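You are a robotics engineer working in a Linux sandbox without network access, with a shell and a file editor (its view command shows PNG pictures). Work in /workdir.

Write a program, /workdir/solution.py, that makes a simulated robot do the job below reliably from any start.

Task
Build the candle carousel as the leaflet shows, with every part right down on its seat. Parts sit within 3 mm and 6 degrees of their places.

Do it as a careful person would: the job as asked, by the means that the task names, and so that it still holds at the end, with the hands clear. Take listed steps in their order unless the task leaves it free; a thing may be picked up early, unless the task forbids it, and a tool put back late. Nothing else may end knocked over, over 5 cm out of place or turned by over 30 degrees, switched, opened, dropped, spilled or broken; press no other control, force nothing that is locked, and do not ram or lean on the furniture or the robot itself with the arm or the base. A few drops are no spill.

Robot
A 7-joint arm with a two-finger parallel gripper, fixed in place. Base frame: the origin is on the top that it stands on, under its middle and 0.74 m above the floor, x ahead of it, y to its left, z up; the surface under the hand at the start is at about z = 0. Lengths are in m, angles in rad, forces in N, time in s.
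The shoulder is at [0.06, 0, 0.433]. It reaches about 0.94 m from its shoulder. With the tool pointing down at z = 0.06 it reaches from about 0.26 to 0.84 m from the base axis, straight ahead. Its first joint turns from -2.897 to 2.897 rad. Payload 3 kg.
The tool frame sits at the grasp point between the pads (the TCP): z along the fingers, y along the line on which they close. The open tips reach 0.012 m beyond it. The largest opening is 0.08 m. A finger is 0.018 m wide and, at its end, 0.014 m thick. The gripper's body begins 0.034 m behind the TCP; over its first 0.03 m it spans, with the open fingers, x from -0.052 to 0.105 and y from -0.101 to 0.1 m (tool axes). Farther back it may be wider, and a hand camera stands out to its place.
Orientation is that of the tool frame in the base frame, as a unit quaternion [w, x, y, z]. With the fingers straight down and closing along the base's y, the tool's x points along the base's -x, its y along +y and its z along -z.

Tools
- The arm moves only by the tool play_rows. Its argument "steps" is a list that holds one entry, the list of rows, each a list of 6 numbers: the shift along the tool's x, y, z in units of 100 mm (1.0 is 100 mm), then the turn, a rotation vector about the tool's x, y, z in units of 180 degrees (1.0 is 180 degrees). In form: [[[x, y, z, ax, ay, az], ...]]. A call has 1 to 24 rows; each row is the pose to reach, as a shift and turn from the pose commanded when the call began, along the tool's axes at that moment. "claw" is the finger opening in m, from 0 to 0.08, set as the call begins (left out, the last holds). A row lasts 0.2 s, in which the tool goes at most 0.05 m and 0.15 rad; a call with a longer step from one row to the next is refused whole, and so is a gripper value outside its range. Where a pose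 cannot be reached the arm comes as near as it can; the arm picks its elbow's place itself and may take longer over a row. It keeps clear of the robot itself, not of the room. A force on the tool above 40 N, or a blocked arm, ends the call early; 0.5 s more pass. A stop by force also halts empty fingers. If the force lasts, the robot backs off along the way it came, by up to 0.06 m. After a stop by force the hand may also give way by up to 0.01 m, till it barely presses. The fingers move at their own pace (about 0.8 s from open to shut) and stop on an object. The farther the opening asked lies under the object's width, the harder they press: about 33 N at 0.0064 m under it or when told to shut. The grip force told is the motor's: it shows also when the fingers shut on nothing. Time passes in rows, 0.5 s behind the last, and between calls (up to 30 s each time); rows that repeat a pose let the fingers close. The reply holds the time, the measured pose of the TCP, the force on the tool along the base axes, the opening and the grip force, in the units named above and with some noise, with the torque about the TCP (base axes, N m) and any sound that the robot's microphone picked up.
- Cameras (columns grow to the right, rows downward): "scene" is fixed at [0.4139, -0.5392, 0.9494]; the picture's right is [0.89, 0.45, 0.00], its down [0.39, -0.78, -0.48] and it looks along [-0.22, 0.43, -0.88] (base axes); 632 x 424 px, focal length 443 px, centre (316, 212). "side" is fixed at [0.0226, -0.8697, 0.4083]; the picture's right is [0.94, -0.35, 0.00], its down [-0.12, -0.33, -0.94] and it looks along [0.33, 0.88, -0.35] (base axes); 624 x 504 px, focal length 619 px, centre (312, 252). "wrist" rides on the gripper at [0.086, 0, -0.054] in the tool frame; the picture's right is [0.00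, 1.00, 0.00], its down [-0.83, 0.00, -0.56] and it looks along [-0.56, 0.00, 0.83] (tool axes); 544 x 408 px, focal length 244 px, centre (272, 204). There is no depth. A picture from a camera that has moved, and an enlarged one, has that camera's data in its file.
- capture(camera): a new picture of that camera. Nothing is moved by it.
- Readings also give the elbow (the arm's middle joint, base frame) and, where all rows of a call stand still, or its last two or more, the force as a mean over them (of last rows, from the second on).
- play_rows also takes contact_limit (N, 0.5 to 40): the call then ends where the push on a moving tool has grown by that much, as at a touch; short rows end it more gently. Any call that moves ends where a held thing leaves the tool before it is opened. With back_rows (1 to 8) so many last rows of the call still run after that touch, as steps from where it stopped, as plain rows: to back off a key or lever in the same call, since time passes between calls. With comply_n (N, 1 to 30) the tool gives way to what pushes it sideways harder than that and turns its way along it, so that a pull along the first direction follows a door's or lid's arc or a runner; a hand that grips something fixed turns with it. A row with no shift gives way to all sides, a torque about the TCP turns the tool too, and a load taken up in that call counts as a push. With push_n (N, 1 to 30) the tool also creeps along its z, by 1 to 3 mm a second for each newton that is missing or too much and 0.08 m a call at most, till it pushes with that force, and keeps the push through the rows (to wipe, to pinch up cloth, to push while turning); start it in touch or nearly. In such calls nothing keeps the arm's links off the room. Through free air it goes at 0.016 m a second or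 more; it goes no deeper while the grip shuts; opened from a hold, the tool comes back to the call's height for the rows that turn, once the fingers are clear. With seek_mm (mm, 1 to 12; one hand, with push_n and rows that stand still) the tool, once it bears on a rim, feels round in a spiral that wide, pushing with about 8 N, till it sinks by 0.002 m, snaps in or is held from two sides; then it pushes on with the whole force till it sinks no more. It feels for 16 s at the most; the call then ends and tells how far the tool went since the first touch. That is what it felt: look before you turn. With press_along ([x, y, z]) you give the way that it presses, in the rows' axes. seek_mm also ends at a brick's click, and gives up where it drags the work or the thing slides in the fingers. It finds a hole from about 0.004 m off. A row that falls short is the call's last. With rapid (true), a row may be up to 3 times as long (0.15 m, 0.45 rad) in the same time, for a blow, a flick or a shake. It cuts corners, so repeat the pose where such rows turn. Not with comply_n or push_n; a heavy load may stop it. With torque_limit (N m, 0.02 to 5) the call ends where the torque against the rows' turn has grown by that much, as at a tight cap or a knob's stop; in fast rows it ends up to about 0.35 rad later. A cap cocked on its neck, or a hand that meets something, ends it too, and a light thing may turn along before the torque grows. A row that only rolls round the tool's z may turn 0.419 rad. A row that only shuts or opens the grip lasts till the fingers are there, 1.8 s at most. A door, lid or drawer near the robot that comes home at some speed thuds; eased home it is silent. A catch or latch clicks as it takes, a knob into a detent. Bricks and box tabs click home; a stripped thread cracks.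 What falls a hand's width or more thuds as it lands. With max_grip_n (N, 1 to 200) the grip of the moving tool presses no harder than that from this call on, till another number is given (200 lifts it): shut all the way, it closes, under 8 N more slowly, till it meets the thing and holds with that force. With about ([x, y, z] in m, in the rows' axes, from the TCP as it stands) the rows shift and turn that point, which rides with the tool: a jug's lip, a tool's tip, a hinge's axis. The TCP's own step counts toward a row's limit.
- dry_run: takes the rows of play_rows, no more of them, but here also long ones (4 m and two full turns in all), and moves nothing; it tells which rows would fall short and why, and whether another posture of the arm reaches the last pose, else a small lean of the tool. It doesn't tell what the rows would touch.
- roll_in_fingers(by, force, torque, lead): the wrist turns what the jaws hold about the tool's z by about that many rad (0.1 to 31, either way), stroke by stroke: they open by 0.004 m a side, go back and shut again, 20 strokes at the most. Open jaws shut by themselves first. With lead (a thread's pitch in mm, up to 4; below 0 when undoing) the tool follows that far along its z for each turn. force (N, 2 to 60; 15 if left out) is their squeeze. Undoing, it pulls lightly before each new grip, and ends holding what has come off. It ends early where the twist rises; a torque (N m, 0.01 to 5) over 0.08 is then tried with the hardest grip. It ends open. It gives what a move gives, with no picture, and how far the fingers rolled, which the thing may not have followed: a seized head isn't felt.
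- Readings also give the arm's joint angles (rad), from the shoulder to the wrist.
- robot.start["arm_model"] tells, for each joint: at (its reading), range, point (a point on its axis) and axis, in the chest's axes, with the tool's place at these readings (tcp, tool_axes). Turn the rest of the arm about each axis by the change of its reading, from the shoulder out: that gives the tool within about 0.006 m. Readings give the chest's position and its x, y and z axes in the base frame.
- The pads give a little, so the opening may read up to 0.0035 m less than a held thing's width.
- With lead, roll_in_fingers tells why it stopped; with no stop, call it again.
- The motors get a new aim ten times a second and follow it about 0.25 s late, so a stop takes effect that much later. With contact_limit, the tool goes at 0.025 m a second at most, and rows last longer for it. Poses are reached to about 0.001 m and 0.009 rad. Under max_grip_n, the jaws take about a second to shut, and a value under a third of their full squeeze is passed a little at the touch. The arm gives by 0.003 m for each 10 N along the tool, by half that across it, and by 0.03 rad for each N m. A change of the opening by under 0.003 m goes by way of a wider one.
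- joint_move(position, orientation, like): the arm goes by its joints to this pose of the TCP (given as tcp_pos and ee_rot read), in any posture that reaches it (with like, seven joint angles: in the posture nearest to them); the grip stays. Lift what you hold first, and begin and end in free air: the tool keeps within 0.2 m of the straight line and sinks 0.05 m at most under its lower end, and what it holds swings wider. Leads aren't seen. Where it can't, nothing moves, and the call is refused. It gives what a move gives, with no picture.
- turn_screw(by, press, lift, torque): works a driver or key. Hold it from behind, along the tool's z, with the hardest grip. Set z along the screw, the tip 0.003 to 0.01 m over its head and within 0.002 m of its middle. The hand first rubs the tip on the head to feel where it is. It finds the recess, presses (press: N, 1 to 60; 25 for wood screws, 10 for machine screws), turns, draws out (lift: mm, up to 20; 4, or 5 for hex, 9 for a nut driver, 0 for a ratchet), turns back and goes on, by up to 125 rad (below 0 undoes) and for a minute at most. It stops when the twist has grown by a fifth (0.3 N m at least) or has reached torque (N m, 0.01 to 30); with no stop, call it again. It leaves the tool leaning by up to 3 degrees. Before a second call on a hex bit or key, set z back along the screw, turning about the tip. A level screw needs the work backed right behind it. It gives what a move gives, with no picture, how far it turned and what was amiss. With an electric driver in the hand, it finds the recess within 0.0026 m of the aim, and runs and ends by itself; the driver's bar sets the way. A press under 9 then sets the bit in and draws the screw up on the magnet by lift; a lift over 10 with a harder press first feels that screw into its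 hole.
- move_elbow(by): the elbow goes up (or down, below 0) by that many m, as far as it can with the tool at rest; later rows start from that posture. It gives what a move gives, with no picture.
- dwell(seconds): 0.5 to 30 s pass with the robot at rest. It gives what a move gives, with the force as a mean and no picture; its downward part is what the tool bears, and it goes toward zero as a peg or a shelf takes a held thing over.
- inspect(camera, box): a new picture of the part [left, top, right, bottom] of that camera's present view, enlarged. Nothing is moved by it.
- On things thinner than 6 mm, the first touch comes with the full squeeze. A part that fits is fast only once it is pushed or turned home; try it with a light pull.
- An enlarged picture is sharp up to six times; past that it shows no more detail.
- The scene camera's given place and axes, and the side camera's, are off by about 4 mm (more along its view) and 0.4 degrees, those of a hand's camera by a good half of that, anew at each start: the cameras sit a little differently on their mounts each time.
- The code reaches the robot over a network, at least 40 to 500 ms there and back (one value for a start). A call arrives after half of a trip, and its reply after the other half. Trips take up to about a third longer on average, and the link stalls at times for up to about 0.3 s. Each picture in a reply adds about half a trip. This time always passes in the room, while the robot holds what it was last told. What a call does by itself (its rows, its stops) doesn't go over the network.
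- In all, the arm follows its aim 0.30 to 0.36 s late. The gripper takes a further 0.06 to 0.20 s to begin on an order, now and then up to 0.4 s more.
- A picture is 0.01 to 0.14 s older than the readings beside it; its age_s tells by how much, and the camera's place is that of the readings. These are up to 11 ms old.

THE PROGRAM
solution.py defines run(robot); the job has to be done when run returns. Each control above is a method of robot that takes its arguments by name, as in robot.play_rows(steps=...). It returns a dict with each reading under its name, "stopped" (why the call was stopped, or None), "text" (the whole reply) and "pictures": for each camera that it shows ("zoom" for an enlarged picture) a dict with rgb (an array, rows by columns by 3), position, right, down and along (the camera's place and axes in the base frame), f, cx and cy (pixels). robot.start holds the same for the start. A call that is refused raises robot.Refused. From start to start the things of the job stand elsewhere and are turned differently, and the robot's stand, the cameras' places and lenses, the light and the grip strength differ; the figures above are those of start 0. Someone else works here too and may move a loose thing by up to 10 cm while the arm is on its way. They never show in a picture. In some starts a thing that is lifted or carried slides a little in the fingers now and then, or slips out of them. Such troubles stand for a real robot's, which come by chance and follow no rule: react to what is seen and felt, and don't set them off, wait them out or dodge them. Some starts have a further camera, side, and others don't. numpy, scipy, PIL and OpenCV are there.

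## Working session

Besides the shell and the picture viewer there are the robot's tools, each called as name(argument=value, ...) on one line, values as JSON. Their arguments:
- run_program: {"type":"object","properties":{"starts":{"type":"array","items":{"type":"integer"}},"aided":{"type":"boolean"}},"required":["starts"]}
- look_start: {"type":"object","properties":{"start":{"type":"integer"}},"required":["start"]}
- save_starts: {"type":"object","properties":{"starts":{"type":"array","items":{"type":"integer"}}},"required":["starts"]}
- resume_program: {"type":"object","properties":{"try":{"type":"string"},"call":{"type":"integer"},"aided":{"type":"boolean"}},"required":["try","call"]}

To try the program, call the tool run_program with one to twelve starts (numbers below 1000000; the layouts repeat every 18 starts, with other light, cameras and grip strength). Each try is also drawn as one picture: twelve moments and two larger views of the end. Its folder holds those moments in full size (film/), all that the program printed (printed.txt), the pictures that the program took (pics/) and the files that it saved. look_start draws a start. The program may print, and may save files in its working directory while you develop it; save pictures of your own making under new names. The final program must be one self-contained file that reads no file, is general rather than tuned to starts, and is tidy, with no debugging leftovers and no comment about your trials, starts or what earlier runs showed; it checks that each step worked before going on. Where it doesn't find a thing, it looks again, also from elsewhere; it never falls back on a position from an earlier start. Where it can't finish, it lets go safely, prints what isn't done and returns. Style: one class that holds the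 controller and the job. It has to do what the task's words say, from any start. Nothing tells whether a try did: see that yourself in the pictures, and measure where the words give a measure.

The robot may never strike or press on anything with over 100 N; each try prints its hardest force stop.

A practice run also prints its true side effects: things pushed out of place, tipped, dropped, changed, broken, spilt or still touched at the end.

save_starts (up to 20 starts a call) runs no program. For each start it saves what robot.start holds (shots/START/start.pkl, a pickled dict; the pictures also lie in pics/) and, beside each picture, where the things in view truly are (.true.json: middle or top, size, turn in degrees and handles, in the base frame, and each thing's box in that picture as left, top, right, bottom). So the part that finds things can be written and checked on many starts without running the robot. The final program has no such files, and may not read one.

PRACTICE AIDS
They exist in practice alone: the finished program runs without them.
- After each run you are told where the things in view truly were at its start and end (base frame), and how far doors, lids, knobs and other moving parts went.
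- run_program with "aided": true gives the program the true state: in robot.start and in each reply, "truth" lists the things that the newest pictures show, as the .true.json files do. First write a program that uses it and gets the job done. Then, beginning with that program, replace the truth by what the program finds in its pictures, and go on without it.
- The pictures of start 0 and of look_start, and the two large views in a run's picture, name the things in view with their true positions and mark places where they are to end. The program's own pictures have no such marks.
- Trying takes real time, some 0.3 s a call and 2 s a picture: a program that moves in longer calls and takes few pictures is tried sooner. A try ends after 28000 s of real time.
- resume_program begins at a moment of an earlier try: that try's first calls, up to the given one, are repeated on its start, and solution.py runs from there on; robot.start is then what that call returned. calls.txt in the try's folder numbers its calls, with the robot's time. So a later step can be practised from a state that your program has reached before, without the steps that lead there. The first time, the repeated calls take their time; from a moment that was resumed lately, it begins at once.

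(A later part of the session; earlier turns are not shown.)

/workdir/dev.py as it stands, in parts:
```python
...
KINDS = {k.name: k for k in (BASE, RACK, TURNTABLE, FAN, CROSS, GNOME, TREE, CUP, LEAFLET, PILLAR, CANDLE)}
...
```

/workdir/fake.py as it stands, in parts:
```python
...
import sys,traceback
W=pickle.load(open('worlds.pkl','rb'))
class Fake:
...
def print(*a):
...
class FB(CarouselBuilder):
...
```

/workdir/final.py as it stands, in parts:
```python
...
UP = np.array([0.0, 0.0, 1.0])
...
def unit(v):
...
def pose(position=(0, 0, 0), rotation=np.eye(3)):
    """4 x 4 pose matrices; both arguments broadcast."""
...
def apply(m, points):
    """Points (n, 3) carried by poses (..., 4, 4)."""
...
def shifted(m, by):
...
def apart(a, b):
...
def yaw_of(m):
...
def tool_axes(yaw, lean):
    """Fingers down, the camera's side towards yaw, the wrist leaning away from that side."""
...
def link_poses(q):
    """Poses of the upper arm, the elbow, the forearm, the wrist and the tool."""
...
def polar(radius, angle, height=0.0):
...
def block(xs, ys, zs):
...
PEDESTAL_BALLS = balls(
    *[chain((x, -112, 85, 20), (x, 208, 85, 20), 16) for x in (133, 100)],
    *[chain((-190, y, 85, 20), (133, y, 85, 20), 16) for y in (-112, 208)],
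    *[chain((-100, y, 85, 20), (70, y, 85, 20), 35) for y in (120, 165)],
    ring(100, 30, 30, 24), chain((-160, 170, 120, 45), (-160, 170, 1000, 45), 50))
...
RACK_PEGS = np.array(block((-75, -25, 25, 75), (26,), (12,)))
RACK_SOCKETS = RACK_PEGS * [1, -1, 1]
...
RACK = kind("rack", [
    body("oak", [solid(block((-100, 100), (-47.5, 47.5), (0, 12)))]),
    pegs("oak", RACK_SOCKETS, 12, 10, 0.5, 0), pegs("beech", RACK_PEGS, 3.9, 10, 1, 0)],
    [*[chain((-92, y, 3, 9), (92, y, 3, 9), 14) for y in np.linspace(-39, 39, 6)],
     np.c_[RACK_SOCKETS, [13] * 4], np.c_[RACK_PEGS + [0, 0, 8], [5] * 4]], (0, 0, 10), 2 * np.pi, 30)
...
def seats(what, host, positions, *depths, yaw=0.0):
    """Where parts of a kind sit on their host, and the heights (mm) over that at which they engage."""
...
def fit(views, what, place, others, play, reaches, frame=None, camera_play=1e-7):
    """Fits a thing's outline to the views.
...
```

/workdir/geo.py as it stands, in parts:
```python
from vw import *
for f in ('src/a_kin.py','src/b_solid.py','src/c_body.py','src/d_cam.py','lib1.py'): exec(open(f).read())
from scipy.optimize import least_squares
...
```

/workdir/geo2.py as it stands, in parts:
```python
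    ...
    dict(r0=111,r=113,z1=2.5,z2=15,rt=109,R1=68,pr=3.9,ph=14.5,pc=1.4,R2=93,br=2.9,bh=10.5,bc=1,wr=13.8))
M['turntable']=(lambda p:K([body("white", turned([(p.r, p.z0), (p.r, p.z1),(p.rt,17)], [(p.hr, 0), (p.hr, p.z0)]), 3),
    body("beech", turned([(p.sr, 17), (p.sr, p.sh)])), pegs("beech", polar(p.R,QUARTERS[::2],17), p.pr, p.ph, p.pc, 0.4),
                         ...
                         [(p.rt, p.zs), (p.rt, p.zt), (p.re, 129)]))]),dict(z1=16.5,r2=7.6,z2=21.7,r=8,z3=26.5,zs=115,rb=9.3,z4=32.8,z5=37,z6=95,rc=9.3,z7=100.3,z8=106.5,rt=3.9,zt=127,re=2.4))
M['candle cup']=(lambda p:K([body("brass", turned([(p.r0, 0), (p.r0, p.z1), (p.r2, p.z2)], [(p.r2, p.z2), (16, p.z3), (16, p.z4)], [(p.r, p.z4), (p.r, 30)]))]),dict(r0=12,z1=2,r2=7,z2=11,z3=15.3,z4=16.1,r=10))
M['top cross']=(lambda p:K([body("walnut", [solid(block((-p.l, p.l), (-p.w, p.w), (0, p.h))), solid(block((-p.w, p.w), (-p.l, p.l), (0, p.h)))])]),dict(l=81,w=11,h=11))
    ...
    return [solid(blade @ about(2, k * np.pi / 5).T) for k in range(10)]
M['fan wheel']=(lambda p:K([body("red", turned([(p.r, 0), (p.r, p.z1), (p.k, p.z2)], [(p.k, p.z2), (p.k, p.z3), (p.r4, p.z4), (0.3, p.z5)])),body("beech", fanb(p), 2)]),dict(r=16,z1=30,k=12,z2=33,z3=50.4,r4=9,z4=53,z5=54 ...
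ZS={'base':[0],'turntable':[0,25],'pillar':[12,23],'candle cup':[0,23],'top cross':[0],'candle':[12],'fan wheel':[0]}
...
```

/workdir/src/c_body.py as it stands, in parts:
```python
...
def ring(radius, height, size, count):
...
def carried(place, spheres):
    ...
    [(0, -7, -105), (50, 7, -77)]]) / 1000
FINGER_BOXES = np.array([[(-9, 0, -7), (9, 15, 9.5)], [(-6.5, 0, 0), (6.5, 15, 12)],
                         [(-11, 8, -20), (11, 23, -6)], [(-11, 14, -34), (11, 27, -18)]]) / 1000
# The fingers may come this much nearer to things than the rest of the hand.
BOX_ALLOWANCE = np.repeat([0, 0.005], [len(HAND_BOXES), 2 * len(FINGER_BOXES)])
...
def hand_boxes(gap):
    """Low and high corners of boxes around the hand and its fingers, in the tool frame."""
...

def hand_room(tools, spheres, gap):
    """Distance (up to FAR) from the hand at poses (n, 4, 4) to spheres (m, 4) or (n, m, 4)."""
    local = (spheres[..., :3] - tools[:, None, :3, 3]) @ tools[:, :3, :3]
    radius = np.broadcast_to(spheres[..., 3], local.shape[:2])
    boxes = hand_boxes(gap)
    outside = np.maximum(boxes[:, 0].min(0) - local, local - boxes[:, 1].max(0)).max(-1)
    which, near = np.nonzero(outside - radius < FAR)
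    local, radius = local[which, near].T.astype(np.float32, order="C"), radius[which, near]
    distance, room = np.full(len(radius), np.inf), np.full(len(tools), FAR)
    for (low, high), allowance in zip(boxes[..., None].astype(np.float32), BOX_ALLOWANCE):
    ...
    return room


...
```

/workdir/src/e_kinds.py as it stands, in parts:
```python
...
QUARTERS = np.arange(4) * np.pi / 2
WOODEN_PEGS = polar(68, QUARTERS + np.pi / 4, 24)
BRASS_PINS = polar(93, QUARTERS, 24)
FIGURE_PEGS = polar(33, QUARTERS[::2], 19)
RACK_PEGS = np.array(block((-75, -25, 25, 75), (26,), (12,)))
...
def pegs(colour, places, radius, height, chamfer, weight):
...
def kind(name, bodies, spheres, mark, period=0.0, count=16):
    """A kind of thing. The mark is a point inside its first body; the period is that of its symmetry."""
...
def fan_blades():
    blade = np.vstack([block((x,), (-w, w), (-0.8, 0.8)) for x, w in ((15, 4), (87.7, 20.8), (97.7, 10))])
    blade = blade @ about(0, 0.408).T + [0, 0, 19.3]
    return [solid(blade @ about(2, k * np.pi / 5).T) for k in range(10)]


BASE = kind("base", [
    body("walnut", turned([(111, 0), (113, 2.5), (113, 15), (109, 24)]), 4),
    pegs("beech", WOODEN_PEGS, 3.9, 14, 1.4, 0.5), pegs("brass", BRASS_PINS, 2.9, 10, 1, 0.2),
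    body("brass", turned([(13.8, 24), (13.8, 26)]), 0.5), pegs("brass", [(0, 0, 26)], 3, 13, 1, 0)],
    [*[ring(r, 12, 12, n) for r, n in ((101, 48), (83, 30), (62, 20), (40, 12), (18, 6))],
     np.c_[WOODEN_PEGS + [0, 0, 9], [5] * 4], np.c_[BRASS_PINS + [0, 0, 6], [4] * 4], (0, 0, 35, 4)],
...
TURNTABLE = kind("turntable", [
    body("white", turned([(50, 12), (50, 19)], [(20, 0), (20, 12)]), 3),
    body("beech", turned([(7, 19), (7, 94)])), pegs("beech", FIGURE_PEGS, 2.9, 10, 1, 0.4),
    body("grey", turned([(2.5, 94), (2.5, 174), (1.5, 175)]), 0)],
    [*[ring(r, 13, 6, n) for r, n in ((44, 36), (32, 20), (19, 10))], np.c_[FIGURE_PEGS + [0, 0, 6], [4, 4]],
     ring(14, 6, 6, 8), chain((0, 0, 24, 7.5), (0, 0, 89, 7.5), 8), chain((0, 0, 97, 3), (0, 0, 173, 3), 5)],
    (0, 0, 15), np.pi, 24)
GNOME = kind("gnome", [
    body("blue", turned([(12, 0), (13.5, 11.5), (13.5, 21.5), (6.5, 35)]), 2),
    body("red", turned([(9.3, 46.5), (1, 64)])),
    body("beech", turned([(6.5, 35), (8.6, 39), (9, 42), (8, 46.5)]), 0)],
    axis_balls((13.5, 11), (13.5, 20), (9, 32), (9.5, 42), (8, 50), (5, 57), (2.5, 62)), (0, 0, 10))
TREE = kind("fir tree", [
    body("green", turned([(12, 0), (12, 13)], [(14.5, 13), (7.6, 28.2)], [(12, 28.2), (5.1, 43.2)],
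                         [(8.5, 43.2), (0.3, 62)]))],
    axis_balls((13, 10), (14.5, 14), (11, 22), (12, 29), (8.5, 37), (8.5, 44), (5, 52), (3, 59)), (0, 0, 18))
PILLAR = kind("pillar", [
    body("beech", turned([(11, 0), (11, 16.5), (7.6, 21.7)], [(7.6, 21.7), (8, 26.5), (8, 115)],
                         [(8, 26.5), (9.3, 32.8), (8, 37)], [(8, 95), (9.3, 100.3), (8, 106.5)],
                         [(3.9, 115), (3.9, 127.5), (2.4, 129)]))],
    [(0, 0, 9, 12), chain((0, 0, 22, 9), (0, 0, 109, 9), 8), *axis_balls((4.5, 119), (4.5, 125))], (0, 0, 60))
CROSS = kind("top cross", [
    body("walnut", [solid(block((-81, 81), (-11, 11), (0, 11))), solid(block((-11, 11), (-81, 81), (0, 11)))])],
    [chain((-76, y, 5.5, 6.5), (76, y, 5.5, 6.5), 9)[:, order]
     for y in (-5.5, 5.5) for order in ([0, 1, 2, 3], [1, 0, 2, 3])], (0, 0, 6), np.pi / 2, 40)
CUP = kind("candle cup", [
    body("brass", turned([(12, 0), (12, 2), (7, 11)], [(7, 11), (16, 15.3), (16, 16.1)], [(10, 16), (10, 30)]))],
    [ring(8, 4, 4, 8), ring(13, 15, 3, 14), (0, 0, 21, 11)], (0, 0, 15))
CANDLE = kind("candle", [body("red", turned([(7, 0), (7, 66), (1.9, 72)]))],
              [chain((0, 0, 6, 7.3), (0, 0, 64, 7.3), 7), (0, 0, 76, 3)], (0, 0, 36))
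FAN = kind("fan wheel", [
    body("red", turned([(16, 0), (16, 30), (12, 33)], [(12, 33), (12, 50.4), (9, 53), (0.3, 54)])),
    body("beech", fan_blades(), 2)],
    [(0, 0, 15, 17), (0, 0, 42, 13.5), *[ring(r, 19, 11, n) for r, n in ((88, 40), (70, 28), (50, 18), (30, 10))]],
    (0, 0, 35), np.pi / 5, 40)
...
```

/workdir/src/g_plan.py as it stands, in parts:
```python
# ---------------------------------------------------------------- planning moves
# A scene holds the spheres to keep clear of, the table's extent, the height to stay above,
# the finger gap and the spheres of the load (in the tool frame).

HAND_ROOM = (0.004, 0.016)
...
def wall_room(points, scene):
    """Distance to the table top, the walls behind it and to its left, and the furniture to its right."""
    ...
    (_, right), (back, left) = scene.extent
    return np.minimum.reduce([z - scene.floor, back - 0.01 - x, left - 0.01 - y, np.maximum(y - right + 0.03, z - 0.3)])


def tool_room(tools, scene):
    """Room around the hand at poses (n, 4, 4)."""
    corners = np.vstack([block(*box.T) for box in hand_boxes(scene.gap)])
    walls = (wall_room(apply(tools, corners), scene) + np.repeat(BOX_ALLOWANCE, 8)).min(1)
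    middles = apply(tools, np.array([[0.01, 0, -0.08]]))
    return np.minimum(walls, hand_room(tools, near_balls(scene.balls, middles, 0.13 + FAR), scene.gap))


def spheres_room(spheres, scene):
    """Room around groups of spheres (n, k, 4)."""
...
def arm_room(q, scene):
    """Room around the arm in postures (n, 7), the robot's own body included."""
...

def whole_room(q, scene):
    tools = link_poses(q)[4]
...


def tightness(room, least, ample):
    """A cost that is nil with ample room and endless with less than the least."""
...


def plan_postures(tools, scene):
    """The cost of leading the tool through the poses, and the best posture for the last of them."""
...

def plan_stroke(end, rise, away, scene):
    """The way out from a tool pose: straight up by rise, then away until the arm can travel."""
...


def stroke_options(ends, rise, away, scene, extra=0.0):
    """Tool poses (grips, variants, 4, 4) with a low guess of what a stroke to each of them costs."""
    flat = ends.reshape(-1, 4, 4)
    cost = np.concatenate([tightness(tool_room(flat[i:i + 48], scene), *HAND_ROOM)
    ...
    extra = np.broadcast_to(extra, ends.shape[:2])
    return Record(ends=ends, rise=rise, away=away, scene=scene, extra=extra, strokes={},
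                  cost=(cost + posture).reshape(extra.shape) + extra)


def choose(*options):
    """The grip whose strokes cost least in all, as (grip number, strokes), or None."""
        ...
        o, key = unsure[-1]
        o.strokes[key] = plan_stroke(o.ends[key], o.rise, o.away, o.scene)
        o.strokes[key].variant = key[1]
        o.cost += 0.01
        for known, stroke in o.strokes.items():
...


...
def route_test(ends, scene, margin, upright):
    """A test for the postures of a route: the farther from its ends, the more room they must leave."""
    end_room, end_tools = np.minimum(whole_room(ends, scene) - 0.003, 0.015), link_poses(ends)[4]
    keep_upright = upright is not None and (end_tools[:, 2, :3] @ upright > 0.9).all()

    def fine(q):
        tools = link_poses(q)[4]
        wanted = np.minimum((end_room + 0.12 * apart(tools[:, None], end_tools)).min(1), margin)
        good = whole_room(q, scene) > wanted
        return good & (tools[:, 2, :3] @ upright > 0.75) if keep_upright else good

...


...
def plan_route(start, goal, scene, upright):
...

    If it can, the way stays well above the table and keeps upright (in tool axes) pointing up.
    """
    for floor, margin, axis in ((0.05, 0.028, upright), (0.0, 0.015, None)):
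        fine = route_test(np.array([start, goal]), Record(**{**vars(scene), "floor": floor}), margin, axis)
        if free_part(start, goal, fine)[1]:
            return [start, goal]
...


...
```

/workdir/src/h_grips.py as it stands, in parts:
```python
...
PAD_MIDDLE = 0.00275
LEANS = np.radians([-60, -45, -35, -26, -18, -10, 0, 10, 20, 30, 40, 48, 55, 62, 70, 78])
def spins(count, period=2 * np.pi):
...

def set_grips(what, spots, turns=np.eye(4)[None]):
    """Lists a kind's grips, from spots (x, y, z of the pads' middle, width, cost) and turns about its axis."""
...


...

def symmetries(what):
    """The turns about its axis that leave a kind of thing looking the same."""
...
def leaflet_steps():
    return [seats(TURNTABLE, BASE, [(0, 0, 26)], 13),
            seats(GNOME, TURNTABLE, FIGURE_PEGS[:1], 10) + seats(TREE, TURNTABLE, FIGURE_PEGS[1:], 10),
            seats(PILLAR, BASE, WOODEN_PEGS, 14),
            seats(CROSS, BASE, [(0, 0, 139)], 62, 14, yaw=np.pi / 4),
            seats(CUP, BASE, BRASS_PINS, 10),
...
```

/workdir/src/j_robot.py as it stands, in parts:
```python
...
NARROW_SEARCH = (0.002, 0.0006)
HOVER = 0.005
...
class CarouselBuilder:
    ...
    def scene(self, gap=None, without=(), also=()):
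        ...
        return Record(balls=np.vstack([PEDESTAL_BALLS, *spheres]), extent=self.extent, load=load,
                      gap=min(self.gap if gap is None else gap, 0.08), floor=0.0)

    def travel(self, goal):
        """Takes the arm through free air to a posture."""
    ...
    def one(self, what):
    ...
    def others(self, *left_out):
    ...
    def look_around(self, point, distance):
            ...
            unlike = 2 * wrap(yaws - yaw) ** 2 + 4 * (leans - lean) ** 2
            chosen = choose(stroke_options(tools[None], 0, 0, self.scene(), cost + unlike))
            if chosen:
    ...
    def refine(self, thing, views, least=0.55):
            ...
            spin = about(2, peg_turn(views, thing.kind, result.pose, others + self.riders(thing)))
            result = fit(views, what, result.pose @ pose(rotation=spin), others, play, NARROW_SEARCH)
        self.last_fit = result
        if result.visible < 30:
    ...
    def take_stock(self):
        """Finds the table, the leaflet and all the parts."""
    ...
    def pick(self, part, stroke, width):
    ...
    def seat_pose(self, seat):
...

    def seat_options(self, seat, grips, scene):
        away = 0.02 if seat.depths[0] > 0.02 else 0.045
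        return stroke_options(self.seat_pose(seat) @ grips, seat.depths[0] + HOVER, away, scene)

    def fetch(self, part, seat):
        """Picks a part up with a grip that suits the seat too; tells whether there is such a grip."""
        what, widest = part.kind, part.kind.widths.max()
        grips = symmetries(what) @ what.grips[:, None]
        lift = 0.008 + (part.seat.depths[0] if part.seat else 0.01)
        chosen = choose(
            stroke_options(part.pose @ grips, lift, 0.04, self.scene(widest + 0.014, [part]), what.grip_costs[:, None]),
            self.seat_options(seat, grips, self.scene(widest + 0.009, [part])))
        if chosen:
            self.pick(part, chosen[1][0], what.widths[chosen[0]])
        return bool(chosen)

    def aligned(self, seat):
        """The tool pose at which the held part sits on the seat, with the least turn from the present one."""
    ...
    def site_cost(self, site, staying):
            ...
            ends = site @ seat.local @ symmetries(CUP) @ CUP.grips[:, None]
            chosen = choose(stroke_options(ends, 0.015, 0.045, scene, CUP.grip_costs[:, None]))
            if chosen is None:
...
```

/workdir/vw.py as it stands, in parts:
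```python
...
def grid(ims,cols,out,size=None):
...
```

```bash
cd /workdir && cat > ed.py <<'EOF'
def sub(p,*pairs):
    p='/workdir/'+p; s=open(p).read()
    for a,b in zip(pairs[::2],pairs[1::2]):
        assert s.count(a)>=1,(p,a)
        s=s.replace(a,b)
    open(p,'w').write(s)
def cut(p,a,b,new):
    p='/workdir/'+p; s=open(p).read(); i=s.index(a); j=s.index(b,i+1) if b else len(s); open(p,'w').write(s[:i]+new+s[j:])
EOF
python - <<'EOF'
from ed import *
sub('src/e_kinds.py',"np.pi / 4, 24)","np.pi / 4, 23)","polar(93, QUARTERS, 24)","polar(93, QUARTERS, 23)","QUARTERS[::2], 19)","QUARTERS[::2], 17)",
"[(111, 0), (113, 2.5), (113, 15), (109, 24)]","[(110.3, 0), (112.6, 2.4), (112.6, 14.2), (108.6, 23)]",
"WOODEN_PEGS, 3.9, 14, 1.4","WOODEN_PEGS, 3.85, 14.2, 1.3","BRASS_PINS, 2.9, 10, 1,","BRASS_PINS, 2.7, 10.2, 1.3,",
'[(13.8, 24), (13.8, 26)]), 0.5), pegs("brass", [(0, 0, 26)], 3, 13, 1, 0)','[(13.9, 23), (13.9, 25)]), 0.5), pegs("brass", [(0, 0, 25)], 3, 14, 1.3, 0)',
"ring(r, 12, 12, n)","ring(r, 11.5, 12, n)",
"[(50, 12), (50, 19)], [(20, 0), (20, 12)]","[(49.9, 10.8), (49.9, 17)], [(20, 0), (20, 10.8)]","[(7, 19), (7, 94)]","[(6.8, 17), (6.8, 92)]","FIGURE_PEGS, 2.9, 10","FIGURE_PEGS, 2.8, 10",
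"[(2.5, 94), (2.5, 174), (1.5, 175)]","[(2.45, 92), (2.45, 174), (1.5, 175)]","ring(r, 13, 6, n)","ring(r, 12, 6, n)","(0, 0, 24, 7.5), (0, 0, 89, 7.5)","(0, 0, 22, 7.5), (0, 0, 87, 7.5)","(0, 0, 15), np.pi, 24","(0, 0, 14), np.pi, 24",
"(7.6, 21.7)","(7.8, 21.3)","(9.3, 32.8)","(9.45, 32.8)","(8, 95), (9.3","(8, 94.3), (9.3","[(3.9, 115), (3.9, 127.5), (2.4, 129)]","[(4, 115), (4, 127.5), (2.7, 129)]",
"block((-81, 81), (-11, 11), (0, 11))","block((-81, 81), (-11, 11), (0, 10))","block((-11, 11), (-81, 81), (0, 11))","block((-11, 11), (-81, 81), (0, 10))","(-76, y, 5.5, 6.5), (76, y, 5.5, 6.5)","(-76, y, 5, 6.3), (76, y, 5, 6.3)",
"[(12, 0), (12, 2), (7, 11)], [(7, 11), (16, 15.3), (16, 16.1)], [(10, 16), (10, 30)]","[(11.8, 0), (11.8, 2), (6.7, 11.4)], [(6.7, 11.4), (15.9, 15.4), (15.9, 16)],\n                         [(9.8, 16), (9.8, 30)]",
"(7, 66), (1.9, 72)","(7, 65.3), (1.9, 72)","[0, 0, 19.3]","[0, 0, 18]")
sub('src/c_body.py','''FINGER_BOXES = np.array([[(-9, 0, -7), (9, 15, 9.5)], [(-6.5, 0, 0), (6.5, 15, 12)],
                         [(-11, 8, -20), (11, 23, -6)], [(-11, 14, -34), (11, 27, -18)]]) / 1000''','''FINGER_BOXES = np.array([[(-9, 0, -7), (9, 15, 12)], [(-11, 8, -20), (11, 23, -6)],
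                         [(-11, 14, -34), (11, 27, -18)]]) / 1000''')
sub('src/g_plan.py','''the table's extent, the height to stay above,
# the finger gap and the spheres of the load (in the tool frame).''','''the table's extent, the finger gap and the
# spheres of the load (in the tool frame).''',"z - scene.floor","z",
'''    corners = np.vstack([block(*box.T) for box in hand_boxes(scene.gap)])
    walls = (wall_room(apply(tools, corners), scene) + np.repeat(BOX_ALLOWANCE, 8)).min(1)
''','''    walls = wall_room(apply(tools, hand_corners(scene.gap)), scene)
    walls = np.where(np.repeat(BOX_ALLOWANCE, 8) > 0, 8 * walls, walls).min(1)
''','"""Room around the hand at poses (n, 4, 4)."""','"""Room around the hand at poses (n, 4, 4). The fingers may all but touch the table."""')
sub('src/c_body.py','def hand_room(','''def hand_corners(gap):
    return np.vstack([block(*box.T) for box in hand_boxes(gap)])


def hand_room(''')
cut('src/g_plan.py','def whole_room(','def tightness(','''def travel_rooms(q, scene):
    """Room around the hand, the arm and the load, and how far hand and load are above the smaller parts."""
    tools = link_poses(q)[4]
    load = carried(tools, scene.load)
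    heights = np.hstack([apply(tools, hand_corners(scene.gap))[..., 2], load[..., 2] - load[..., 3]])
    return np.c_[tool_room(tools, scene), arm_room(q, scene), spheres_room(load, scene), heights.min(1) - 0.045]


''')
sub('src/g_plan.py',"np.minimum(whole_room(ends, scene) - 0.003, 0.015)","np.minimum(travel_rooms(ends, scene) - 0.003, 0.015)",
'''        wanted = np.minimum((end_room + 0.12 * apart(tools[:, None], end_tools)).min(1), margin)
        good = whole_room(q, scene) > wanted
''','''        wanted = (end_room + 0.12 * apart(tools[:, None], end_tools)[..., None]).min(1)
        good = (travel_rooms(q, scene) > np.minimum(wanted, margin)).all(1)
''','''    If it can, the way stays well above the table and keeps upright (in tool axes) pointing up.
    """
    for floor, margin, axis in ((0.05, 0.028, upright), (0.0, 0.015, None)):
        fine = route_test(np.array([start, goal]), Record(**{**vars(scene), "floor": floor}), margin, axis)
''','''    If it can, the way leaves ample room and keeps upright (in tool axes) pointing up.
    """
    for margin, axis in ((0.028, upright), (0.015, None)):
        fine = route_test(np.array([start, goal]), scene, margin, axis)
''')
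sub('src/j_robot.py',", floor=0.0)",")",'''            result = fit(views, what, result.pose @ pose(rotation=spin), others, play, NARROW_SEARCH)
''','''            spun = fit(views, what, result.pose @ pose(rotation=spin), others, play, NARROW_SEARCH)
            result = spun if spun.found > result.found - 0.04 else result
''')
cut('src/h_grips.py','def set_grips(','def symmetries(','''def set_grips(what, spots, turns=np.eye(4)[None], above=0):
    """Lists a kind's grips, from spots (x, y, z of the pads' middle, width, cost) and turns about its axis.

    However they lean, the finger tips stay above the given height.
    """
    tools, widths, costs = [], [], []
    for x, y, z, width, cost in spots:
        for lean in LEANS:
            axes = tool_axes(0.0, lean)
            middle = np.array([x, y, max(z, above + 9.25 * np.cos(lean) + 9 * abs(np.sin(lean)))])
            tool = pose(middle / 1000 - PAD_MIDDLE * axes[:, 2], axes)
            if hand_room(tool[None], what.balls, width / 1000 + 0.008)[0] > 0.003:
                tools.append(tool)
                widths.append(width / 1000)
                costs.append(cost + 0.15 * lean ** 2 + 1.5 * min(lean, 0) ** 2)
    what.grips = (turns @ np.array(tools)[:, None]).reshape(-1, 4, 4)
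    what.widths, what.grip_costs = np.repeat(widths, len(turns)), np.repeat(costs, len(turns))


set_grips(BASE, [(0, side * 34.5, 0, 75, 0) for side in (1, -1)], spins(8)[1::2], above=27)
set_grips(TURNTABLE, [(0, 0, 140, 5, 0), (0, 0, 158, 5, 0.5)], spins(12, np.pi))
set_grips(GNOME, [(0, 0, 19, 27, 0), (0, 0, 24, 27, 0.4), (0, 0, 43, 18.6, 1.2)])
set_grips(TREE, [(0, 0, 16, 29, 0.2), (0, 0, 30, 24, 0), (0, 0, 44, 17, 1.2)])
set_grips(PILLAR, [(0, 0, 80, 16, 0), (0, 0, 101, 18.6, 0.4)])
set_grips(CROSS, [(x, 0, 0, 22, (abs(x) - 36) / 30) for x in (-36, -50, -64, 64)], above=2)
set_grips(CUP, [(0, 0, 0, 20, 0)], above=18)
set_grips(CANDLE, [(0, 0, 52, 14, 0.3), (0, 0, 40, 14, 0), (0, 0, 31, 14, 0.1)])
set_grips(FAN, [(0, 0, 0, 24, 0)], spins(2, np.pi / 5), above=35)


''')
sub('src/h_grips.py',"[(0, 0, 26)], 13","[(0, 0, 25)], 14","(0, 0, 139)","(0, 0, 138)")
EOF
cat > t_cross.py <<'EOF'
from fake import *
for i in (1,5,9):
    r=Fake(i); b=FB(r); r.b=b; b.w=W[i]; b.i=i; b.take_stock()
    for what in (CROSS,GNOME):
        part=b.one(what); grips=symmetries(what)@what.grips[:,None]
        o=stroke_options(part.pose@grips,0.018,0.04,b.scene(0.036,[part]),what.grip_costs[:,None])
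        tr=tool_room((part.pose@grips).reshape(-1,4,4),o.scene)
        builtins.print(i,what.name,part.pose[:2,3],np.degrees(yaw_of(part.pose)),'toolok',(tr>0.004).sum(),'ik ok',np.isfinite(o.cost).sum(),sorted([(round(apart(t.pose,part.pose),3),t.kind.name) for t in b.others(part)])[:2])
        for g in range(len(grips)):
            c=[plan_stroke(o.ends[g,k],0.018,0.04,o.scene).cost for k in np.flatnonzero(np.isfinite(o.cost[g]))]
            if c and min(c)<99: builtins.print('  (%.0f,%.0f)/%.0f:%.1f'%(what.grips[g,0,3]*1e3,what.grips[g,2,3]*1e3,np.degrees(np.arcsin(what.grips[g,2,0])),min(c)),end='')
        builtins.print()
EOF
python t_cross.py
```

```text
1 top cross [0.2199 0.1839] 40.96648235185386 toolok 1 ik ok 0 [(np.float64(0.109), 'candle'), (np.float64(0.115), 'candle')]

1 gnome [0.191 0.351] 0.0 toolok 184 ik ok 180 [(np.float64(0.079), 'candle'), (np.float64(0.117), 'candle')]
  (-2,21)/40:0.0  (-2,21)/48:0.7  (-2,26)/40:0.0  (-2,26)/48:0.0  (-2,26)/55:2.1  (2,45)/-35:0.0  (1,45)/-26:0.0  (1,46)/-18:0.0  (0,46)/-10:0.0  (0,46)/0:0.0  (-0,46)/10:0.0  (-1,46)/20:0.0  (-1,45)/30:0.0  (-2,45)/40:0.0  (-2,45)/48:0.0  (-2,45)/55:0.0  (-2,44)/62:0.0  (-3,44)/70:1.3
5 top cross [0.2158 0.2349] 42.398876839680916 toolok 1 ik ok 1 [(np.float64(0.094), 'candle'), (np.float64(0.106), 'candle')]

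5 gnome [0.435 0.32 ] 0.0 toolok 90 ik ok 90 [(np.float64(0.079), 'pillar'), (np.float64(0.083), 'pillar')]
  (-2,21)/40:0.0  (-2,21)/48:0.7  (-2,26)/40:0.0  (-2,26)/48:0.0  (-2,26)/55:2.1  (2,45)/-35:0.0  (1,45)/-26:0.0  (1,46)/-18:0.0  (0,46)/-10:0.0  (0,46)/0:0.3  (-1,45)/30:1.6  (-2,45)/40:0.0  (-2,45)/48:0.0  (-2,45)/55:0.0  (-2,44)/62:0.0  (-3,44)/70:1.4
9 top cross [0.2251 0.2353] 62.022681322911616 toolok 62 ik ok 62 [(np.float64(0.223), 'candle'), (np.float64(0.226), 'candle')]
  (-35,17)/-26:0.9  (-35,16)/-18:1.4  (-36,15)/-10:0.4  (-36,14)/0:0.2  (-36,15)/10:0.0  (-37,16)/20:0.0  (-37,17)/30:0.0  (-38,17)/40:0.0  (-38,17)/48:2.4  (-49,16)/-18:0.3  (-50,15)/-10:0.3  (-50,14)/0:0.1  (-50,15)/10:0.0  (-51,16)/20:0.0  (-51,17)/30:0.0  (-52,17)/40:0.0  (-52,17)/48:2.4  (-63,16)/-18:0.3  (-64,15)/-10:0.4  (-64,14)/0:0.0  (-64,15)/10:0.0  (-65,16)/20:0.0  (-65,17)/30:0.0  (-66,17)/40:0.0  (-66,17)/48:2.4  (65,17)/-26:0.5  (65,16)/-18:0.0  (64,15)/-10:0.0  (64,14)/0:0.0  (64,15)/10:0.3  (63,16)/20:0.3  (63,17)/30:2.4
9 gnome [0.576 0.231] 0.0 toolok 18 ik ok 18 [(np.float64(0.063), 'fir tree'), (np.float64(0.078), 'pillar')]
  (1,46)/-18:3.8  (0,46)/-10:0.2  (0,46)/0:0.1  (-1,46)/20:7.8
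```

```bash
cd /workdir && cat > t_maps.py <<'EOF'
from dev import *
W=pickle.load(open('worlds.pkl','rb')); ims=[]
col={'base':(120,60,30),'rack':(230,140,40),'turntable':(200,200,200),'fan wheel':(240,210,160),'top cross':(0,0,0),'gnome':(0,0,255),'fir tree':(0,150,0),'candle cup':(220,200,0),'leaflet':(150,150,220),'pillar':(255,255,200),'candle':(255,0,0)}
def P2(p): return (int((0.75-p[1])*330),int((0.72-p[0])*330))
for i in range(18):
    im=np.full((270,440,3),255,np.uint8)
    for s in PEDESTAL_BALLS: cv2.circle(im,P2(s),int(s[3]*330),(90,90,90),-1)
    ths=list(W[i]['things']); rk=dict(ths)['rack']; ths+=[(s.kind.name,rk@s.local) for s in seats(PILLAR, RACK, RACK_PEGS, 12) + seats(CANDLE, RACK, RACK_SOCKETS, 10)]
    for k,T in ths:
        for s in carried(T,KINDS[k].balls): cv2.circle(im,P2(s),max(1,int(round(s[3]*330))),col[k],-1)
    a=W[i]['area']; cv2.rectangle(im,P2(a[0]),P2(a[1]),(0,160,0)); cv2.putText(im,str(i),(5,30),0,0.8,(0,0,0),2); ims.append(im)
grid(ims,4,'v/a.png')
EOF
python t_maps.py
```

```text
(no output)
```

View /workdir/v/a.png

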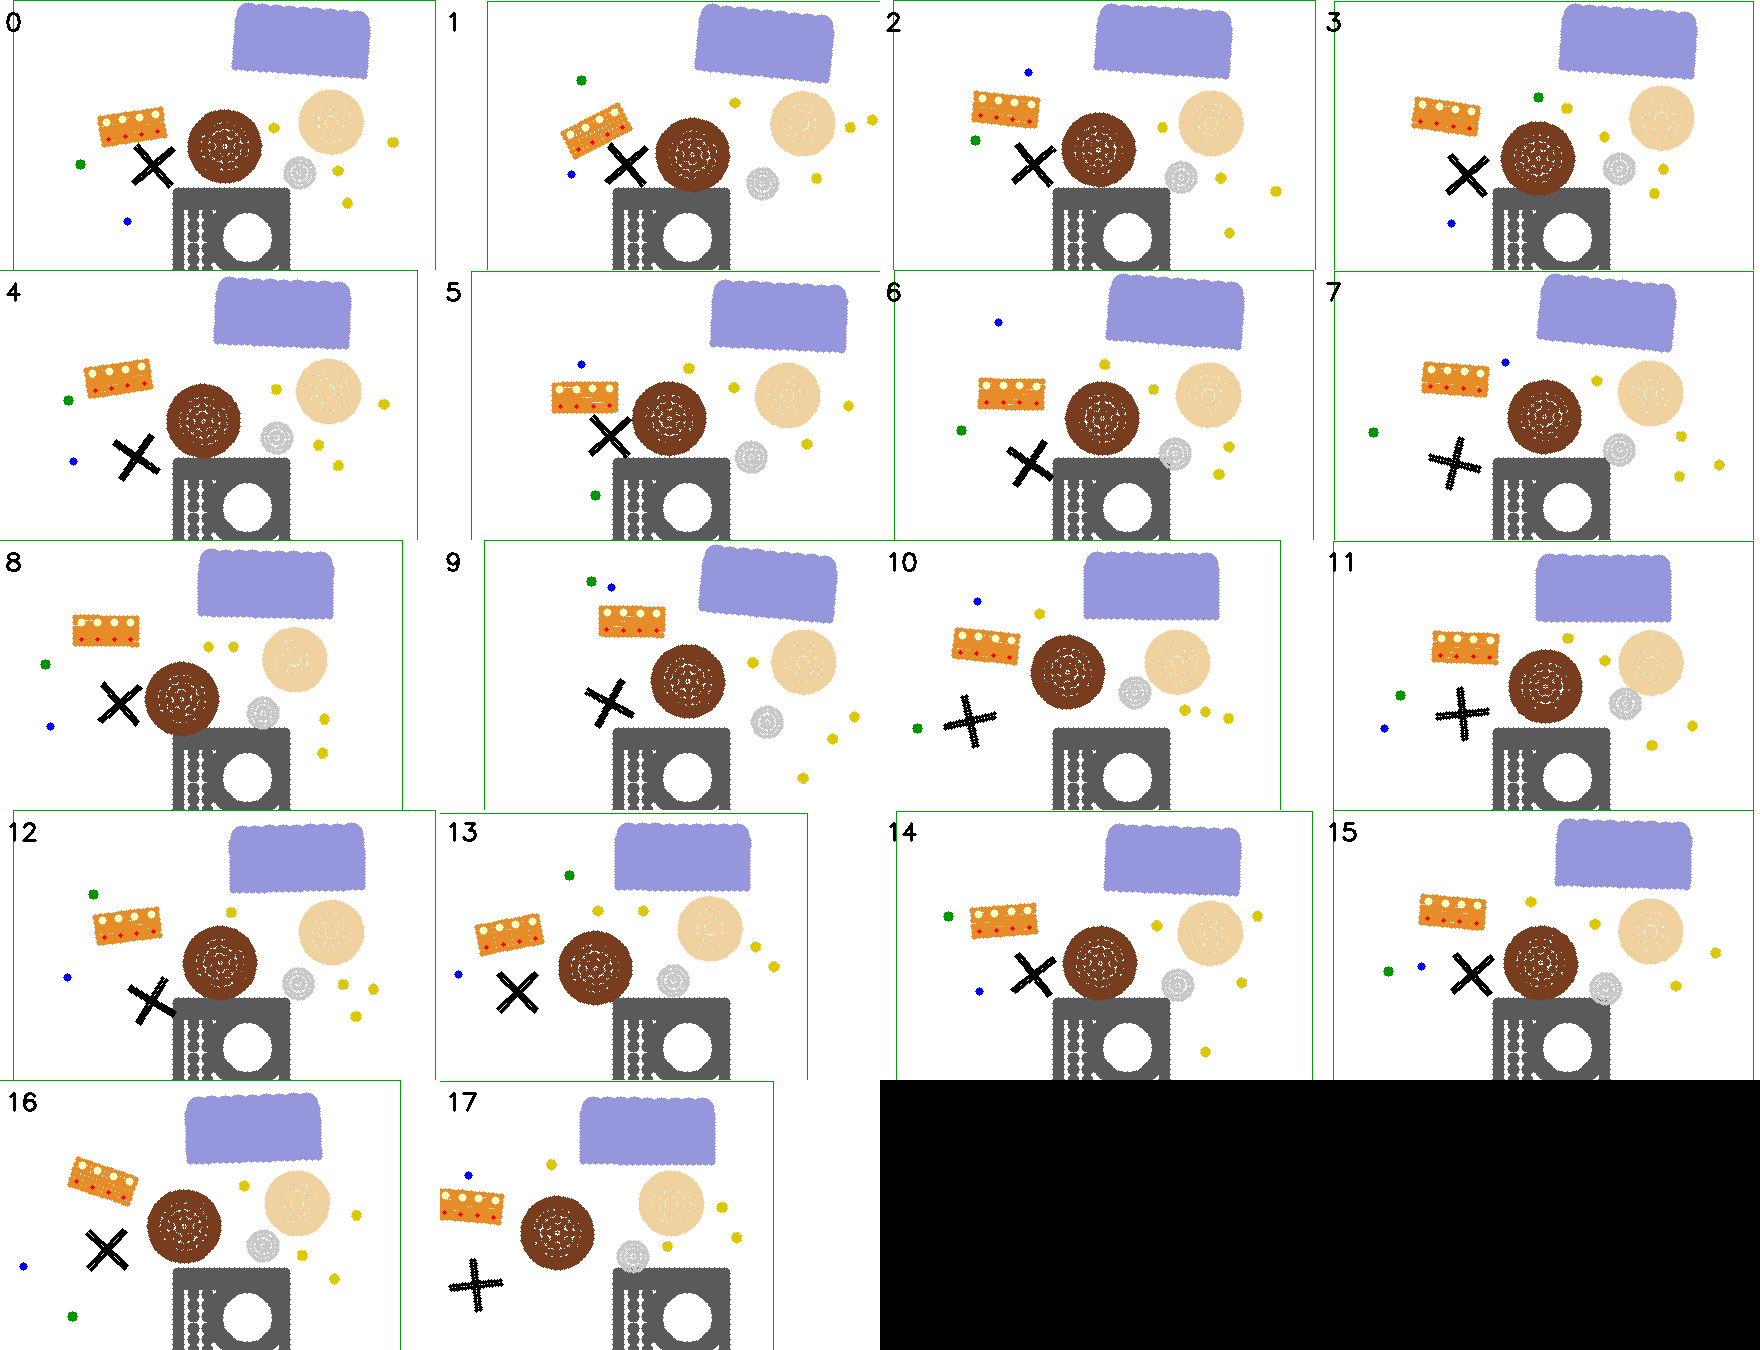

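```bash
cd /workdir && python - <<'EOF'
from ed import *
cut('src/g_plan.py','def plan_stroke(','    flat = ends.reshape','''def plan_stroke(end, rise, away, scene, cargo):
    """The way out from a tool pose: straight up by rise, then away until the arm can travel.

    The cargo's spheres, given where they are at that pose, go along.
    """
    lift, best = np.linspace(0, rise, 2 + int(rise / 0.015))[:, None] * UP, Record(cost=np.inf)
    sideways = polar(1, np.arctan2(end[1, 1], end[0, 1]) + np.arange(8) * np.pi / 4)
    for way in unit(np.vstack([UP, sideways + 1.5 * UP, sideways + 0.4 * UP])):
        cost = 0.5 * (1 - way[2])
        if cost < best.cost:
            leave = rise * UP + np.linspace(0, away, 2 + int(away / 0.012))[1:, None] * way
            tools = shifted(end, np.vstack([lift, leave]))
            hand, load = tool_room(tools, scene), spheres_room(carried(pose(leave), cargo), scene)
            cost += (tightness(hand.min(), *HAND_ROOM) + tightness(load.min(), 0.001, 0.005)
                     + tightness(min(hand[-1], load[-1]), 0.006, 0.025))
            if cost < best.cost:
                best = Record(cost=cost, end=end, rise=rise, out=leave[-1], tools=tools)
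    if np.isfinite(best.cost):
        cost, best.q = plan_postures(best.tools, scene)
        best.cost += cost
    return best


def stroke_options(ends, scene, extra=0.0, rise=0.0, away=0.0, cargo=np.zeros((0, 4))):
    """Tool poses (grips, variants, 4, 4) with a low guess of what a stroke to each of them costs."""
''')
sub('src/g_plan.py','''    return Record(ends=ends, rise=rise, away=away, scene=scene, extra=extra, strokes={},''','''    return Record(ends=ends, terms=(rise, away, scene, cargo), extra=extra, strokes={},''',
'''plan_stroke(o.ends[key], o.rise, o.away, o.scene)
        o.strokes[key].variant = key[1]
''','''plan_stroke(o.ends[key], *o.terms)
''')
sub('src/j_robot.py',"stroke_options(tools[None], 0, 0, self.scene(), cost + unlike)","stroke_options(tools[None], self.scene(), cost + unlike)",
"stroke_options(ends, 0.015, 0.045, scene, CUP.grip_costs[:, None])","stroke_options(ends, scene, CUP.grip_costs[:, None], 0.015, 0.045)")
cut('src/j_robot.py','    def seat_options(','    def aligned(','''    def seat_options(self, seat, grips, scene):
        place, away = self.seat_pose(seat), 0.02 if seat.depths[0] > 0.02 else 0.045
        return stroke_options(place @ grips, scene, 0, seat.depths[0] + HOVER, away, carried(place, seat.kind.balls))

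    def fetch(self, part, seat):
        """Picks a part up with a grip that suits the seat too; tells whether there is such a grip."""
        what, widest = part.kind, np.median(part.kind.widths) + 0.003
        grips = symmetries(what) @ what.grips[:, None]
        lift = 0.008 + (part.seat.depths[0] if part.seat else 0.01)
        taking = stroke_options(part.pose @ grips, self.scene(widest + 0.014, [part]), what.grip_costs[:, None],
                                lift, 0.04, carried(part.pose, what.balls))
        chosen = choose(taking, self.seat_options(seat, grips, self.scene(widest + 0.009, [part])))
        if chosen:
            self.pick(part, chosen[1][0], what.widths[chosen[0]])
        return bool(chosen)

''')
EOF
grep -n "scene.gap\|\.gap" src/g_plan.py
```

```text
26:    walls = wall_room(apply(tools, hand_corners(scene.gap)), scene)
29:    return np.minimum(walls, hand_room(tools, near_balls(scene.balls, middles, 0.13 + FAR), scene.gap))
44:    return np.minimum(spheres_room(spheres, scene), own_room(q, links, scene.gap))
51:    heights = np.hstack([apply(tools, hand_corners(scene.gap))[..., 2], load[..., 2] - load[..., 3]])
```

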